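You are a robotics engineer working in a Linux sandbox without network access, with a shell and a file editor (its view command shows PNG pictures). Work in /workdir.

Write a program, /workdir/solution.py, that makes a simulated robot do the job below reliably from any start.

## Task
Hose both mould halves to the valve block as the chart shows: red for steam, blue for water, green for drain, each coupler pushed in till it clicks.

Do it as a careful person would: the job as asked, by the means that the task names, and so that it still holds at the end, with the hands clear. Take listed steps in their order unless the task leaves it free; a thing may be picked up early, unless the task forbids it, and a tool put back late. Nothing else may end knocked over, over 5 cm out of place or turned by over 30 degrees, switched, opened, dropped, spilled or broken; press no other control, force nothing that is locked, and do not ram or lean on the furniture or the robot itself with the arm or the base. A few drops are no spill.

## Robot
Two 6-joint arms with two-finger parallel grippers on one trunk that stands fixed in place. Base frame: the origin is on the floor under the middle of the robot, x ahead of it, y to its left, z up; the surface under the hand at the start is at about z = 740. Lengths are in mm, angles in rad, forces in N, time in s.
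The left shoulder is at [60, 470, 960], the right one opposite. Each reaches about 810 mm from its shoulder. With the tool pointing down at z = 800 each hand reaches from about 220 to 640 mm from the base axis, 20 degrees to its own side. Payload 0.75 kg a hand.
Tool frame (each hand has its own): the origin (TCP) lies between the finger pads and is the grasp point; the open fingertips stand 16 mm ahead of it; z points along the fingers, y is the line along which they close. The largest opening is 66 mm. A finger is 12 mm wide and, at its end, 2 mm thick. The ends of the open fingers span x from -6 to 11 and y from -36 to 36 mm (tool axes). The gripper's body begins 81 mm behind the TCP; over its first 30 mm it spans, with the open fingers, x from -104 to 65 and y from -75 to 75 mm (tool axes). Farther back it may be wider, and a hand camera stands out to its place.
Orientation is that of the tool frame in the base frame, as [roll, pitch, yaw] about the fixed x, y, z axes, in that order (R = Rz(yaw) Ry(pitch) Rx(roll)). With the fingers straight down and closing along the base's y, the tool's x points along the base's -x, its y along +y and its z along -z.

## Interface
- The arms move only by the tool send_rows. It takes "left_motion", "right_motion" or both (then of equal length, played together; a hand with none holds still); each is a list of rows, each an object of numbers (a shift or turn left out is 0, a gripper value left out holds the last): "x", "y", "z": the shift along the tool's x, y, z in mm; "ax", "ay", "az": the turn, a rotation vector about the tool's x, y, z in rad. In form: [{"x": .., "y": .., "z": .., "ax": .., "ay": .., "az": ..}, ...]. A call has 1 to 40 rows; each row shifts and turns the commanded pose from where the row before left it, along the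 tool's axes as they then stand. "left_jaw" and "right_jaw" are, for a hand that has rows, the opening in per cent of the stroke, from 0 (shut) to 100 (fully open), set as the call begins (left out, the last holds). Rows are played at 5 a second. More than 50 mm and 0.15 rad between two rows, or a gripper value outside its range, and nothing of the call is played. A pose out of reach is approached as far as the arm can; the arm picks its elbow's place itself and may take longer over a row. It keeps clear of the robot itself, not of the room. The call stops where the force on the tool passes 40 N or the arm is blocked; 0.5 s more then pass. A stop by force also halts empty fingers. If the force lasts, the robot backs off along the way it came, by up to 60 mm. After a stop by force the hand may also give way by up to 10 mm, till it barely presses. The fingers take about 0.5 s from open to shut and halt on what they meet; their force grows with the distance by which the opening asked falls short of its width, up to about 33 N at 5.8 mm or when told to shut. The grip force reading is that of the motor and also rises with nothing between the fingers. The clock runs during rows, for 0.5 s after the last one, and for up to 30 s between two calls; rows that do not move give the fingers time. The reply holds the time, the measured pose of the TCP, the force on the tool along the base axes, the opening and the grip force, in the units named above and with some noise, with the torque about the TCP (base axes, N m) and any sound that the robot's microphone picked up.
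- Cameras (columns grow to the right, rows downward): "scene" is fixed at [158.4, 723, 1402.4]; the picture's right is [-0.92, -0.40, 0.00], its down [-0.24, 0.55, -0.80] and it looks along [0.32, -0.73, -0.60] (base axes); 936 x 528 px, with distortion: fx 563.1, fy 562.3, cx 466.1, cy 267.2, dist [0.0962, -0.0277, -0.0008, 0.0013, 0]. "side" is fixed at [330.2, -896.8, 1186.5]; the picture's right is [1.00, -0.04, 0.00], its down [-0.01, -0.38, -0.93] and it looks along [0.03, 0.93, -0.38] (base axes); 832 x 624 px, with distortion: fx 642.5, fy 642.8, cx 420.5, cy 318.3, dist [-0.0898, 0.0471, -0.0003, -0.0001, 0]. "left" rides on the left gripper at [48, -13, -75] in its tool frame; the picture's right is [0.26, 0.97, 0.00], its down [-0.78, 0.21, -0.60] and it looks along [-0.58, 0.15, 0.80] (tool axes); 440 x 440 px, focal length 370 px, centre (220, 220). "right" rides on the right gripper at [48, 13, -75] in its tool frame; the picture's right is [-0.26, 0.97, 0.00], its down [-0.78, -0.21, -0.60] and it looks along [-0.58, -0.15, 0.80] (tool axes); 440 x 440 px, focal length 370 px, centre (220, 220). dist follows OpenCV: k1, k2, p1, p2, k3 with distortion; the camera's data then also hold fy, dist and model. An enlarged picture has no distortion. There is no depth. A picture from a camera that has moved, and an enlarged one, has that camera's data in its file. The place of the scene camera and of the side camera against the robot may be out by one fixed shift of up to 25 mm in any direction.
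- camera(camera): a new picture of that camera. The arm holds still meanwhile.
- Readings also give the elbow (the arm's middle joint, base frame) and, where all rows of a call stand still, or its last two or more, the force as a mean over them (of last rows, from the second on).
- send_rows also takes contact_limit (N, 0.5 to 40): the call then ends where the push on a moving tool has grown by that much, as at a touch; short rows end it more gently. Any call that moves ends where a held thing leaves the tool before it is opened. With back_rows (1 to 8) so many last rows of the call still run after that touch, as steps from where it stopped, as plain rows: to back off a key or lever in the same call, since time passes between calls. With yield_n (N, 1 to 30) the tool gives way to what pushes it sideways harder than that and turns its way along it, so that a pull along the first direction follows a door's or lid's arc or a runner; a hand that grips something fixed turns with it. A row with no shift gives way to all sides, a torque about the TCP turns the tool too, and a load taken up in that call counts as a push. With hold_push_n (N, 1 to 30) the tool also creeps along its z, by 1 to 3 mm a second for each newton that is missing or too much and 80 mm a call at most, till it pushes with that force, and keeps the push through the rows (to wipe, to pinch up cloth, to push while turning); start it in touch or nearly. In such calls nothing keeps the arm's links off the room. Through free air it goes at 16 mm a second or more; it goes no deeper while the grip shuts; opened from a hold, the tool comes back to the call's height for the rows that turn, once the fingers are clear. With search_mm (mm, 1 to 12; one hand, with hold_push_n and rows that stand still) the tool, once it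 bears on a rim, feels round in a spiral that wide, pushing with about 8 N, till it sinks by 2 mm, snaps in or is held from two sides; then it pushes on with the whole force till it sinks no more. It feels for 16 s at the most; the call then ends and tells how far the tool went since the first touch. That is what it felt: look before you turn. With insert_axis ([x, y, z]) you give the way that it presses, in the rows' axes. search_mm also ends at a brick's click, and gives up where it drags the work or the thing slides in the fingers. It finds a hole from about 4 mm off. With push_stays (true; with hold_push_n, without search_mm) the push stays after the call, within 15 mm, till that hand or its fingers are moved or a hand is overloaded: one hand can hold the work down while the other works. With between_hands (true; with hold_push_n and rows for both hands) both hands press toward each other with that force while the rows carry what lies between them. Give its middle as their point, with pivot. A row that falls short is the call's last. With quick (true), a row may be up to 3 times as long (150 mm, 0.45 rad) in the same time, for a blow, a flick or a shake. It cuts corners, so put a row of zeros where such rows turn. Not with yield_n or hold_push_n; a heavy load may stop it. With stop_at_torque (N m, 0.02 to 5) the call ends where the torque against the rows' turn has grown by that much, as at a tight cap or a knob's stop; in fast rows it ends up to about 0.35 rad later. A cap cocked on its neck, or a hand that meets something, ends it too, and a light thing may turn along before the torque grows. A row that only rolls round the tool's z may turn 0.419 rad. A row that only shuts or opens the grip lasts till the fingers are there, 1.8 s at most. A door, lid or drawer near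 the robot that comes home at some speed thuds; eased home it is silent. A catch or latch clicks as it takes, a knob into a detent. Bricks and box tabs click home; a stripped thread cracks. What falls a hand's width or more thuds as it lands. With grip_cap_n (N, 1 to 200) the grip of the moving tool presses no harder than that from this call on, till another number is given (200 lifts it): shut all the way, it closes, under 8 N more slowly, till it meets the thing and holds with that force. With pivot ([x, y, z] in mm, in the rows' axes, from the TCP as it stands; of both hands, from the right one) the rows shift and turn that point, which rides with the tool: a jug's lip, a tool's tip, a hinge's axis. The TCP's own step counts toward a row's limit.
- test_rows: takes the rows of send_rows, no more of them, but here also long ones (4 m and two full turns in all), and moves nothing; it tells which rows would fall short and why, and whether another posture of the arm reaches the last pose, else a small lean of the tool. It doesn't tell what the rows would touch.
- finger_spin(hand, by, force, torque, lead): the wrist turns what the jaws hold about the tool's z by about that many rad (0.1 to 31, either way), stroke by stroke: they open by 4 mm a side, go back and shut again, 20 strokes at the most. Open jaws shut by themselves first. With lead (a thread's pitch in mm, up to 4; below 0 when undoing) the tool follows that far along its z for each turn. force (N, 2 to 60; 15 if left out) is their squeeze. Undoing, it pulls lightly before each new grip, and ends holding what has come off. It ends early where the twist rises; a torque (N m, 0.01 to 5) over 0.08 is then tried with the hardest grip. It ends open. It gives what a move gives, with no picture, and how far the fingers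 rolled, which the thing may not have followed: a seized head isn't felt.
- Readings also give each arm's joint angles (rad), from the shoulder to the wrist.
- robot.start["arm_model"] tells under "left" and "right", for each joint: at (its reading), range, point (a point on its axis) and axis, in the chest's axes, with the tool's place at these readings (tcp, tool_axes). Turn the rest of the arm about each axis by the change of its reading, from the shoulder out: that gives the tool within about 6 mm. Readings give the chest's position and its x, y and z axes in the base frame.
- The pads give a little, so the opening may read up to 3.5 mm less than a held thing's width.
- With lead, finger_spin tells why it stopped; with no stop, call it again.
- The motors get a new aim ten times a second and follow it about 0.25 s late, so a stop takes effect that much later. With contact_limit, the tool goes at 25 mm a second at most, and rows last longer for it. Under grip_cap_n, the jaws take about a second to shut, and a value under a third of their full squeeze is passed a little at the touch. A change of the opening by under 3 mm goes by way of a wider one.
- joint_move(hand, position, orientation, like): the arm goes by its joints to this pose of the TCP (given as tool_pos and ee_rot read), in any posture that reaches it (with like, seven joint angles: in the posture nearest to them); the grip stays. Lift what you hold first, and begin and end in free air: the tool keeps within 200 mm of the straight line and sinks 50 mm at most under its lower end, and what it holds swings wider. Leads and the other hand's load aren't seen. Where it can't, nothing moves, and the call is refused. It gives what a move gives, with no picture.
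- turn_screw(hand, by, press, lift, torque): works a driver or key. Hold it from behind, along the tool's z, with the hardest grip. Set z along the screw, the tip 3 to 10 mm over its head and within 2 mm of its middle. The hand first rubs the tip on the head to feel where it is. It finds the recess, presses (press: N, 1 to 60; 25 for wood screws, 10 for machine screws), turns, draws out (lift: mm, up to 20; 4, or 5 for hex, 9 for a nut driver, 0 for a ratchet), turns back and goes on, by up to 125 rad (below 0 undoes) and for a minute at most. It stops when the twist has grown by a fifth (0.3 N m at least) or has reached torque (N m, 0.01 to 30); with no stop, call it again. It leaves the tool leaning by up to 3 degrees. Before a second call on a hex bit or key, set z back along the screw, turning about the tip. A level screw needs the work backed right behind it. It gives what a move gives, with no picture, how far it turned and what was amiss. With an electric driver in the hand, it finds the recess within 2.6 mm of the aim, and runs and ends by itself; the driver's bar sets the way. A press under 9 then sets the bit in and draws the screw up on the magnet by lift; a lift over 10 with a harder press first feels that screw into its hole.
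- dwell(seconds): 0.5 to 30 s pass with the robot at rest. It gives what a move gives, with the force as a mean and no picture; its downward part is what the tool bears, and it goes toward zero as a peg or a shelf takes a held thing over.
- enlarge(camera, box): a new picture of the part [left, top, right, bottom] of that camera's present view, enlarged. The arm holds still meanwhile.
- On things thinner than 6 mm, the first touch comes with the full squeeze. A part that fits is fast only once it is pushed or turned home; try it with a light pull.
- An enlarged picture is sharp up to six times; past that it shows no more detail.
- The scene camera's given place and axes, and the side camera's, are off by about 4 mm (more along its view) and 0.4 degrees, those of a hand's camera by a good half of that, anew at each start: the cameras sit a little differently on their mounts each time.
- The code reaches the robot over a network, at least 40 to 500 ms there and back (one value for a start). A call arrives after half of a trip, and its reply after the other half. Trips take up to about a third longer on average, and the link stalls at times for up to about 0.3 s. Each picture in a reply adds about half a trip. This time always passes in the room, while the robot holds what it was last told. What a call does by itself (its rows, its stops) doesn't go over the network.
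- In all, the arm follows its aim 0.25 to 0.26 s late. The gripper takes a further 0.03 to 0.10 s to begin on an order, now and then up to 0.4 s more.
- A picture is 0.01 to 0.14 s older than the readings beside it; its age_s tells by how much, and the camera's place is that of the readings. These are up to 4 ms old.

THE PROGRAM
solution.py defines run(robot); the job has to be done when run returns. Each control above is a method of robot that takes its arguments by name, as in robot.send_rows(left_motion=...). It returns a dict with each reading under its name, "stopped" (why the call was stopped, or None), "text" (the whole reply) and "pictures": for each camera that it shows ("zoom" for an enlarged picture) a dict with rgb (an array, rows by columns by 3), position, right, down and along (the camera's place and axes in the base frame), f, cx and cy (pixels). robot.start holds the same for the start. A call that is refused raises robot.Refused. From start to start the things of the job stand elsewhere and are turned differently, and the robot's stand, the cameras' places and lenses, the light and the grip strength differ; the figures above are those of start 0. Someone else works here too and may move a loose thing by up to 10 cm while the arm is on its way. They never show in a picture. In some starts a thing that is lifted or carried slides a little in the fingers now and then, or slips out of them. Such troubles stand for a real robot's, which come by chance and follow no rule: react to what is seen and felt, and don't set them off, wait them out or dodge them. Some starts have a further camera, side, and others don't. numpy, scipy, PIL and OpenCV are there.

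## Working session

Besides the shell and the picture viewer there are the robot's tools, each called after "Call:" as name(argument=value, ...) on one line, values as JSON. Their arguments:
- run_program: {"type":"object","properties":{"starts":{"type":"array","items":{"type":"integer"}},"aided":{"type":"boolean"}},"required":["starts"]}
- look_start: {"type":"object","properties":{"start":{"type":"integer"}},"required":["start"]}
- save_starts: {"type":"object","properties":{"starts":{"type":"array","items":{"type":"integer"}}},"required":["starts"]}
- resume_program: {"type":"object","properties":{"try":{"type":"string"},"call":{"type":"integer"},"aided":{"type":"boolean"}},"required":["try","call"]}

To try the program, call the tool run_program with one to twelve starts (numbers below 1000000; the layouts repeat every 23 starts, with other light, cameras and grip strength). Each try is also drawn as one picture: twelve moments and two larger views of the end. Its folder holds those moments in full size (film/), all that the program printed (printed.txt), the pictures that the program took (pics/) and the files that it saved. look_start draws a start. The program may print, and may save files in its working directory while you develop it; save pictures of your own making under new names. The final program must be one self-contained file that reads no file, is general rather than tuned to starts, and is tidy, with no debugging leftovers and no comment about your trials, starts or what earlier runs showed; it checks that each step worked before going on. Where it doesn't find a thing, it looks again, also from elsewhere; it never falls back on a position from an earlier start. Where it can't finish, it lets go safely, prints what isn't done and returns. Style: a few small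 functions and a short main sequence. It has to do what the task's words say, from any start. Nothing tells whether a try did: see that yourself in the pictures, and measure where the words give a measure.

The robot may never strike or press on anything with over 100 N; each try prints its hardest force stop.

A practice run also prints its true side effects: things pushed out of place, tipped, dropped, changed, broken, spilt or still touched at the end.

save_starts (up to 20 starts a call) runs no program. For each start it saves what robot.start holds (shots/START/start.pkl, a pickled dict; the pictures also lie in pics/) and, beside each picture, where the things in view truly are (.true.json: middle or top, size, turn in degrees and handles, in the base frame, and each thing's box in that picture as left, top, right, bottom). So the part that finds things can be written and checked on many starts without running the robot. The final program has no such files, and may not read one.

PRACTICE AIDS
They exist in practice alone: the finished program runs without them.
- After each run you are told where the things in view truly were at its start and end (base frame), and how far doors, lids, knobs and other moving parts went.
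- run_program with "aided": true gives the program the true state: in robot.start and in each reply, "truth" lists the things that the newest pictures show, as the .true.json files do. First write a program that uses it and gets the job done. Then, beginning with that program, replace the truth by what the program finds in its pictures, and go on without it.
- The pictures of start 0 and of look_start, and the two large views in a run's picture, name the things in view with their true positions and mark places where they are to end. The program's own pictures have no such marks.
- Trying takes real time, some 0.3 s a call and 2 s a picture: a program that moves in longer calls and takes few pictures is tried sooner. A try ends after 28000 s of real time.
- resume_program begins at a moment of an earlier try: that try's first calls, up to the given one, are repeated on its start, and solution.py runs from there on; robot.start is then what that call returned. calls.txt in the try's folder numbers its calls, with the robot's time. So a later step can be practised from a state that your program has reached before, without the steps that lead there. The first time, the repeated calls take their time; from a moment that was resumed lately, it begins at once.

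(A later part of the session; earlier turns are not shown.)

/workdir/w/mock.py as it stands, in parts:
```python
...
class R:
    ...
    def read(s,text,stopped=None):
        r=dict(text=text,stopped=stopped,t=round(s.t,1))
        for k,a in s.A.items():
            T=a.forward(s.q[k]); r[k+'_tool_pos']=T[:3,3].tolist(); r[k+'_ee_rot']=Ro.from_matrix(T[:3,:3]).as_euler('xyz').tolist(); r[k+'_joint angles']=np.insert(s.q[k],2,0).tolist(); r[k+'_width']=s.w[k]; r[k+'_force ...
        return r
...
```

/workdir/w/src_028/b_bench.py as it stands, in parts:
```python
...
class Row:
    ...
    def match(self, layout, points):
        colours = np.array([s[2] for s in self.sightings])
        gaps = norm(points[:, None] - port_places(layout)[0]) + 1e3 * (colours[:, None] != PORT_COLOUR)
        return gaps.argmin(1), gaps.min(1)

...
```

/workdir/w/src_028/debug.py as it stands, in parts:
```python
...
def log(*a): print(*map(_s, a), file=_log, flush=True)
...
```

```bash
cd /workdir && cat > w/upright.py <<'E'
import glob,re,numpy as np
rows=[]
for f in sorted(glob.glob('runs/0[123]*/log.txt')):
    L=open(f).read().split('\n'); port=None; held=None; cur=None
    for l in L:
        m=re.match(r'PLAN (\w+) (\d+)',l)
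        if m: port=int(m[2]); side=m[1]; cur=None
        m=re.match(r'find held <\w \[(.*?)\] \[(.*?)\]',l)
        if m: held=(np.array(m[1].split(),float),np.array(m[2].split(','),float))
        if l.startswith('port [') and held is not None:
            cur=dict(run=f[5:-8],port=port,side=side,at=held[0],ax=held[1],stops=0,push=0,snap=False,depth=0); rows.append(cur)
        if cur is None: continue
        if l.startswith('PUSH') and not l.startswith('PUSH -'): cur['push']+=1
        if 'passed its limit' in l and cur['push']: cur['stops']+=1
        if 'snap' in l: cur['snap']=True
        m=re.match(r'   tip \[\s*(\S+)',l)
        if m and cur['push']: cur['depth']=max(cur['depth'],float(m[1]))
        if l.startswith(('DONE','NO CLICK','TROUBLE')): cur['end']=l[:30]; cur=None
print(len(rows))
for r in sorted(rows,key=lambda r:r['ax'][2]):
    if r['ax'][2]<.17 or r['stops']:
        # distance from the TCP to the face when home, along the coupler
        gap=(r['at']+20.5*r['ax'])@r['ax']
        print(r['run'],r['side'][0],'port',r['port'],'pitch %.2f gap %.1f'%(r['ax'][2],gap),'push',r['push'],'stops',r['stops'],'snap',r['snap'],'depth %.1f'%r['depth'],r.get('end'))
E
python3 w/upright.py; sed -n 655,673p runs/030_start315/log.txt | cut -c1-170; sed -n 25,48p runs/030_start315/log.txt | cut -c1-220
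```

```text
   off [ 0.5  3.5 -0.2] [-0.1 -0.2  0.6]
l t 386.90 at [559.  459.6 788.5] lag [  1   5  -7 -23  -6   7] F [-7.6 -0.4  2.1] w 1.30
   off [-0.1 -3.7  0.9] [ 0.1 -0.1 -0.8]
l t 387.90 at [563.4 465.  778. ] lag [-10   4  -8 -23  -1  14] F [-7.8  0.1  3.4] w 1.30
   off [ 0.7  1.5 -0.2] [-0.2 -0.2  0.6]
l t 389.40 at [564.5 465.7 778.2] lag [ -7   1  -1 -31  -6  19] F [-3.   0.1  2. ] w 26.20
close <G [569.3 463.8 749.7] [1.0, 0.05, 0.01] q0.81> <G [569.2 463.8 749.5] [1.0, 0.06, 0.0] q0.75>
PIC 64 close
l t 390.80 at [564.7 462.6 769.3] lag [  2   4  -9 -26  -3  13] F [-8.8  1.   3.2] w 26.20
   off [-1.  -1.  -0.5] [-0.1  0.2  0.1]
l t 392.20 at [565.2 462.6 758.6] lag [-14  13 -17 -28 -22  35] F [-25.3  -1.   13.2] w 26.10
   off [-5.1 -1.3  1. ] [ 0.4  1.1 -1.2]
l t 393.50 at [565.  460.2 758.5] lag [-20  24 -23 -24 -31  35] F [-3.7 -0.2  3.9] w 20.80 stopped in row 2 (left hand): the force on the tool passed its limit at 40 N (t
RESYNC
   off [-6.6 -3.7  4.6] [ 0.6  1.2 -1.7]
TROUBLE a move was stopped
l t 395.60 at [550.6 457.4 885.3] lag [  3 -12 -16   3   8 -20] F [ 0.6 -0.2 -4.3] w 29.90
   off [-3.  -2.1 -4.7] [-0.5  0.7  0.6]
FAILED [2, 5] a move was stopped
r t 31.30 at [ 497.7 -293.4  777.4] lag [ -2   9  -5 -19 -11  -2] F [-6.  -2.   5.1] w 1.30
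   off [0.1 3.2 1.5] [ 0.5 -0.  -0.7]
r t 32.60 at [ 498.1 -293.2  776.1] lag [ -4   4  -5 -40  -3  18] F [-4.6 -2.2  4.9] w 26.20
close <R [ 508.5 -291.3  750. ] [0.9, 0.44, 0.0] q0.75> <R [ 510.3 -294.3  750.2] [0.91, 0.41, -0.01] q0.69>
PIC 3 close
r t 34.00 at [ 493.4 -302.3  772.9] lag [ -11  -18    2 -191    2  167] F [ 4.8  2.3 -5.4] w 26.20
   off [-4.3 -2.4 -6.7] [ 0.3  1.1 -0.2]
r t 35.00 at [ 507.6 -292.9  773.6] lag [  -1    4   -8 -142   -6  127] F [-3.6 -1.3  3.9] w 26.20
   off [3.8 4.2 5.2] [ 0.8 -0.9 -0.4]
r t 36.50 at [ 511.9 -293.9  759.3] lag [ -15    6   -6 -140   -5  119] F [-6.4 -2.   6.6] w 26.20
   off [1.9 0.5 2. ] [ 0.9 -0.1 -1.1]
r t 37.80 at [ 512.2 -294.4  759.3] lag [ -12    6   -5 -168  -10  159] F [-5.4 -0.5  4.2] w 17.40
held <R [6.2 0.8 6.9] [-0.85, 0.01, 0.53] q0.69>
r t 39.00 at [ 510.4 -302.6  758.7] lag [ -16 -119   61 -345   77  337] F [ 6.9  1.9 -6.6] w 17.40 right hand out of reach, approached as far as the arm can: row 2 (row 2: the arm can't take that pose from this posture; 
RESYNC
RESET [  -1.    0.   -1.  120.    2. -120.]
   off [ 14.4  -1.2 -28.8] [-0.9 -1.  -1.4]
TROUBLE a move was stopped
PUT DOWN [ 472.47 -296.15  749.5 ]
r t 42.70 at [ 470.5 -294.9  763.5] lag [  4  -7 -10   2  -1  -4] F [-3.3 -3.1  2. ] w 17.40
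   off [-3.5  1.3 -7.2] [-0.   0.7  0.3]
r t 44.80 at [ 447.  -296.2  877.9] lag [  4 -31 -14  12   1 -10] F [ 0.2 -0.5 -4.9] w 30.60
   off [ -5.4  -1.3 -12.1] [-1.1  1.8  0.3]
FAILED [6, 9] a move was stoppedTraceback (most recent call last):
  File "/workdir/w/upright.py", line 11, in <module>
    cur=dict(run=f[5:-8],port=port,side=side,at=held[0],ax=held[1],stops=0,push=0,snap=False,depth=0); rows.append(cur)
                                        ^^^^
NameError: name 'side' is not defined. Did you mean: 'slice'?
```

```bash
cd /workdir && python3 - <<'E'
from PIL import Image
import glob
fs=['start0/pics/000_side.png','start0/pics/000_scene.png']
a=Image.open(fs[0]).convert('RGB'); print(a.size)
a.resize((1664,1248),Image.LANCZOS).save('/tmp/side.png')
E
```

```text
(832, 624)
```

View /tmp/side.png

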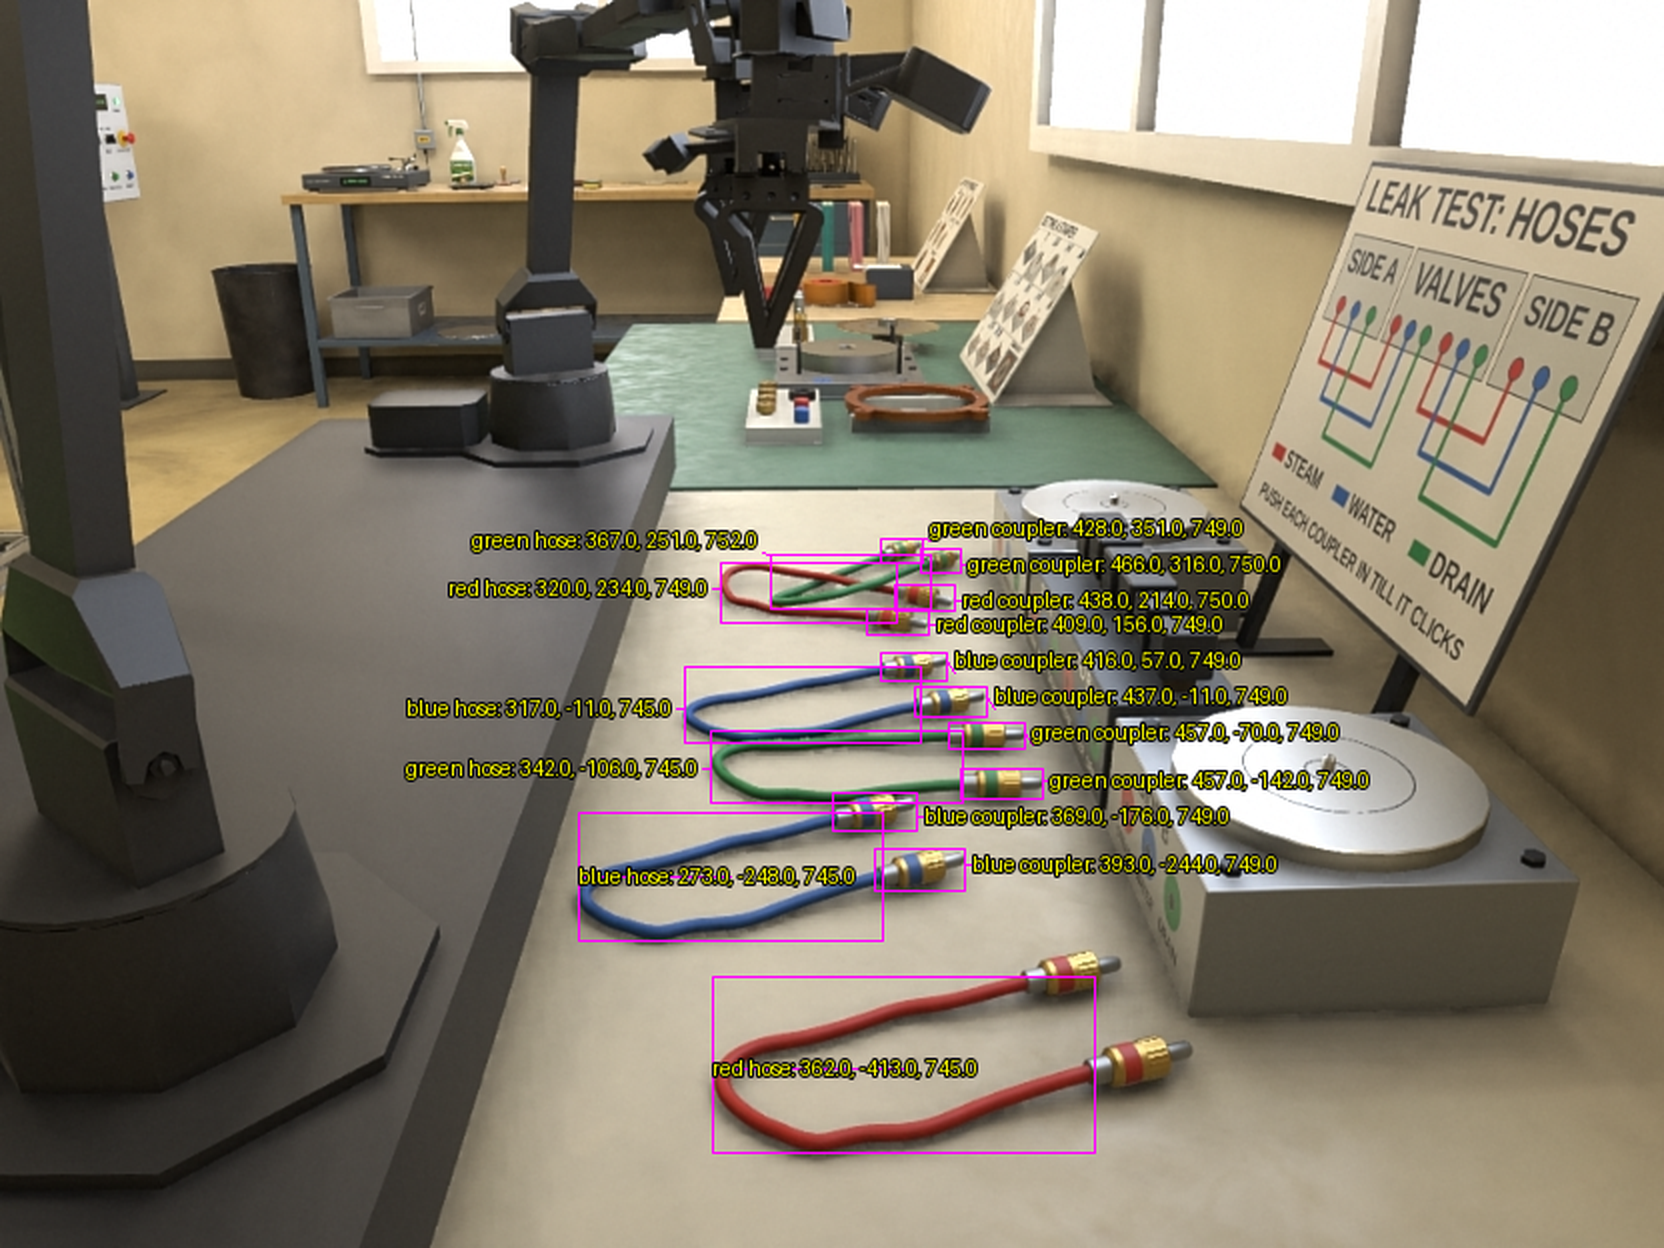

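```bash
cd /workdir && sed -i "s/port=None; held=None; cur=None/port=None; side='?'; held=None; cur=None/; s#runs/0\[123\]\*#runs/0[23]*#" w/upright.py && python3 w/upright.py
```

```text
1773
022_start161 l port 3 pitch -0.50 gap 10.7 push 0 stops 0 snap False depth 0.0 TROUBLE the port is out of rea
027_start230 l port 3 pitch -0.46 gap 13.3 push 0 stops 0 snap False depth 0.0 TROUBLE the port is out of rea
022_start158 l port 3 pitch -0.31 gap 16.7 push 0 stops 0 snap False depth 0.0 TROUBLE the port is out of rea
022_start158 l port 3 pitch -0.17 gap 15.8 push 0 stops 0 snap False depth 0.0 TROUBLE the port is out of rea
020_start129 r port 8 pitch -0.13 gap 14.5 push 0 stops 0 snap False depth 0.0 TROUBLE the port is out of rea
021_start160 r port 11 pitch -0.11 gap 11.6 push 0 stops 0 snap False depth 0.0 TROUBLE a move was stopped
021_start160 r port 11 pitch -0.09 gap 12.0 push 1 stops 1 snap False depth 0.0 NO CLICK
021_start160 r port 11 pitch -0.04 gap 13.1 push 4 stops 0 snap False depth 9.8 NO CLICK
021_start160 r port 11 pitch -0.02 gap 14.6 push 7 stops 4 snap False depth 12.4 NO CLICK
022_start168 l port 1 pitch -0.01 gap 15.3 push 0 stops 0 snap False depth 0.0 None
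022_start168 l port 1 pitch -0.01 gap 15.3 push 0 stops 0 snap False depth 0.0 None
022_start168 l port 1 pitch -0.01 gap 15.3 push 0 stops 0 snap False depth 0.0 None
022_start168 l port 1 pitch -0.01 gap 15.3 push 0 stops 0 snap False depth 0.0 None
022_start168 l port 1 pitch -0.01 gap 15.3 push 0 stops 0 snap False depth 0.0 None
022_start168 l port 1 pitch -0.01 gap 15.3 push 0 stops 0 snap False depth 0.0 None
022_start168 l port 1 pitch -0.01 gap 15.3 push 0 stops 0 snap False depth 0.0 None
022_start168 l port 1 pitch -0.01 gap 15.3 push 0 stops 0 snap False depth 0.0 None
022_start168 l port 1 pitch -0.01 gap 15.3 push 0 stops 0 snap False depth 0.0 None
022_start168 l port 1 pitch -0.01 gap 15.3 push 0 stops 0 snap False depth 0.0 None
022_start168 l port 1 pitch -0.01 gap 15.3 push 0 stops 0 snap False depth 0.0 None
022_start168 l port 1 pitch -0.01 gap 15.3 push 0 stops 0 snap False depth 0.0 None
022_start168 r port 11 pitch -0.01 gap 15.3 push 0 stops 0 snap False depth 0.0 None
022_start168 r port 11 pitch -0.01 gap 15.3 push 0 stops 0 snap False depth 0.0 None
022_start168 r port 11 pitch -0.01 gap 15.3 push 0 stops 0 snap False depth 0.0 None
022_start168 r port 11 pitch -0.01 gap 15.3 push 0 stops 0 snap False depth 0.0 None
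022_start168 r port 11 pitch -0.01 gap 15.3 push 0 stops 0 snap False depth 0.0 None
022_start168 r port 11 pitch -0.01 gap 15.3 push 0 stops 0 snap False depth 0.0 None
022_start168 r port 11 pitch -0.01 gap 15.3 push 0 stops 0 snap False depth 0.0 None
022_start168 r port 11 pitch -0.01 gap 15.3 push 0 stops 0 snap False depth 0.0 None
022_start168 r port 11 pitch -0.01 gap 15.3 push 0 stops 0 snap False depth 0.0 None
022_start168 r port 11 pitch -0.01 gap 15.3 push 0 stops 0 snap False depth 0.0 None
022_start168 r port 11 pitch -0.01 gap 15.3 push 0 stops 0 snap False depth 0.0 None
022_start168 r port 11 pitch -0.01 gap 15.3 push 0 stops 0 snap False depth 0.0 None
022_start168 l port 1 pitch 0.03 gap 15.7 push 4 stops 0 snap False depth 13.3 DONE 1
022_start175 l port 1 pitch 0.04 gap 15.4 push 3 stops 0 snap True depth 14.9 DONE 1
030_start319 l port 2 pitch 0.04 gap 16.0 push 6 stops 3 snap True depth 13.3 DONE 2
022_start167 r port 7 pitch 0.08 gap 20.3 push 7 stops 4 snap False depth 15.3 NO CLICK
026_start214 l port 2 pitch 0.08 gap 22.7 push 4 stops 0 snap False depth 26.4 NO CLICK
026_start168 l port 2 pitch 0.10 gap 16.9 push 4 stops 0 snap True depth 16.6 DONE 2
021_start160 r port 9 pitch 0.12 gap 18.1 push 3 stops 0 snap True depth 14.9 DONE 9
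022_start168 r port 11 pitch 0.13 gap 25.2 push 3 stops 0 snap True depth 15.2 DONE 11
027_start248 l port 5 pitch 0.13 gap 17.5 push 3 stops 0 snap True depth 16.7 DONE 5
022_start173 l port 2 pitch 0.14 gap 18.6 push 3 stops 0 snap True depth 15.6 DONE 2
026_start214 l port 5 pitch 0.14 gap 14.5 push 3 stops 0 snap True depth 16.3 DONE 5
027_start232 r port 7 pitch 0.14 gap 18.4 push 3 stops 0 snap True depth 15.7 DONE 7
030_start340 l port 5 pitch 0.14 gap 18.2 push 4 stops 0 snap True depth 19.4 DONE 5
030_start340 l port 1 pitch 0.14 gap 20.4 push 4 stops 0 snap True depth 16.4 DONE 1
022_start175 l port 0 pitch 0.15 gap 17.0 push 4 stops 0 snap True depth 15.4 DONE 0
022_start175 l port 0 pitch 0.15 gap 17.0 push 0 stops 0 snap False depth 0.0 None
022_start175 l port 0 pitch 0.15 gap 17.0 push 0 stops 0 snap False depth 0.0 None
022_start175 l port 0 pitch 0.15 gap 17.0 push 0 stops 0 snap False depth 0.0 None
022_start175 l port 0 pitch 0.15 gap 17.0 push 0 stops 0 snap False depth 0.0 None
022_start175 l port 0 pitch 0.15 gap 17.0 push 0 stops 0 snap False depth 0.0 None
022_start175 l port 0 pitch 0.15 gap 17.0 push 0 stops 0 snap False depth 0.0 None
022_start175 l port 0 pitch 0.15 gap 17.0 push 0 stops 0 snap False depth 0.0 None
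022_start175 l port 0 pitch 0.15 gap 17.0 push 0 stops 0 snap False depth 0.0 None
022_start175 l port 0 pitch 0.15 gap 17.0 push 0 stops 0 snap False depth 0.0 None
022_start175 l port 0 pitch 0.15 gap 17.0 push 0 stops 0 snap False depth 0.0 None
022_start175 l port 0 pitch 0.15 gap 17.0 push 0 stops 0 snap False depth 0.0 None
022_start175 l port 0 pitch 0.15 gap 17.0 push 0 stops 0 snap False depth 0.0 None
026_start207 l port 2 pitch 0.15 gap 17.9 push 3 stops 0 snap True depth 16.3 DONE 2
020_start121 r port 7 pitch 0.16 gap 18.5 push 3 stops 0 snap True depth 16.7 DONE 7
026_start173 r port 9 pitch 0.17 gap 18.8 push 4 stops 1 snap True depth 20.8 DONE 9
020_start122 l port 7 pitch 0.27 gap 19.1 push 5 stops 1 snap True depth 12.4 DONE 7
022_start167 r port 6 pitch 0.35 gap 17.2 push 4 stops 1 snap True depth 24.0 DONE 6
021_start145 l port 0 pitch 0.37 gap 30.0 push 7 stops 1 snap True depth 17.1 DONE 0
021_start145 l port 0 pitch 0.40 gap 28.8 push 1 stops 1 snap False depth 0.0 NO CLICK
```

```bash
cd /workdir && ls && wc -l src/* && diff -r src w/src_028 && echo same && cat build.sh
```

```text
__pycache__
build.sh
pics
runs
shots
solution.py
src
start0
w
  519 src/a_core.py
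  108 src/b_bench.py
  703 src/c_skills.py
  129 src/d_main.py
   27 src/debug.py
   26 src/x_exp.py
 1512 total
same
#!/bin/bash
cd /workdir
if [ "$1" = final ]; then cat src/a_core.py src/b_bench.py src/c_skills.py src/d_main.py | grep -v '#D$' > solution.py
else cat src/debug.py src/a_core.py src/b_bench.py src/c_skills.py src/d_main.py > solution.py; fi
python3 -m py_compile solution.py && wc -l solution.py
```

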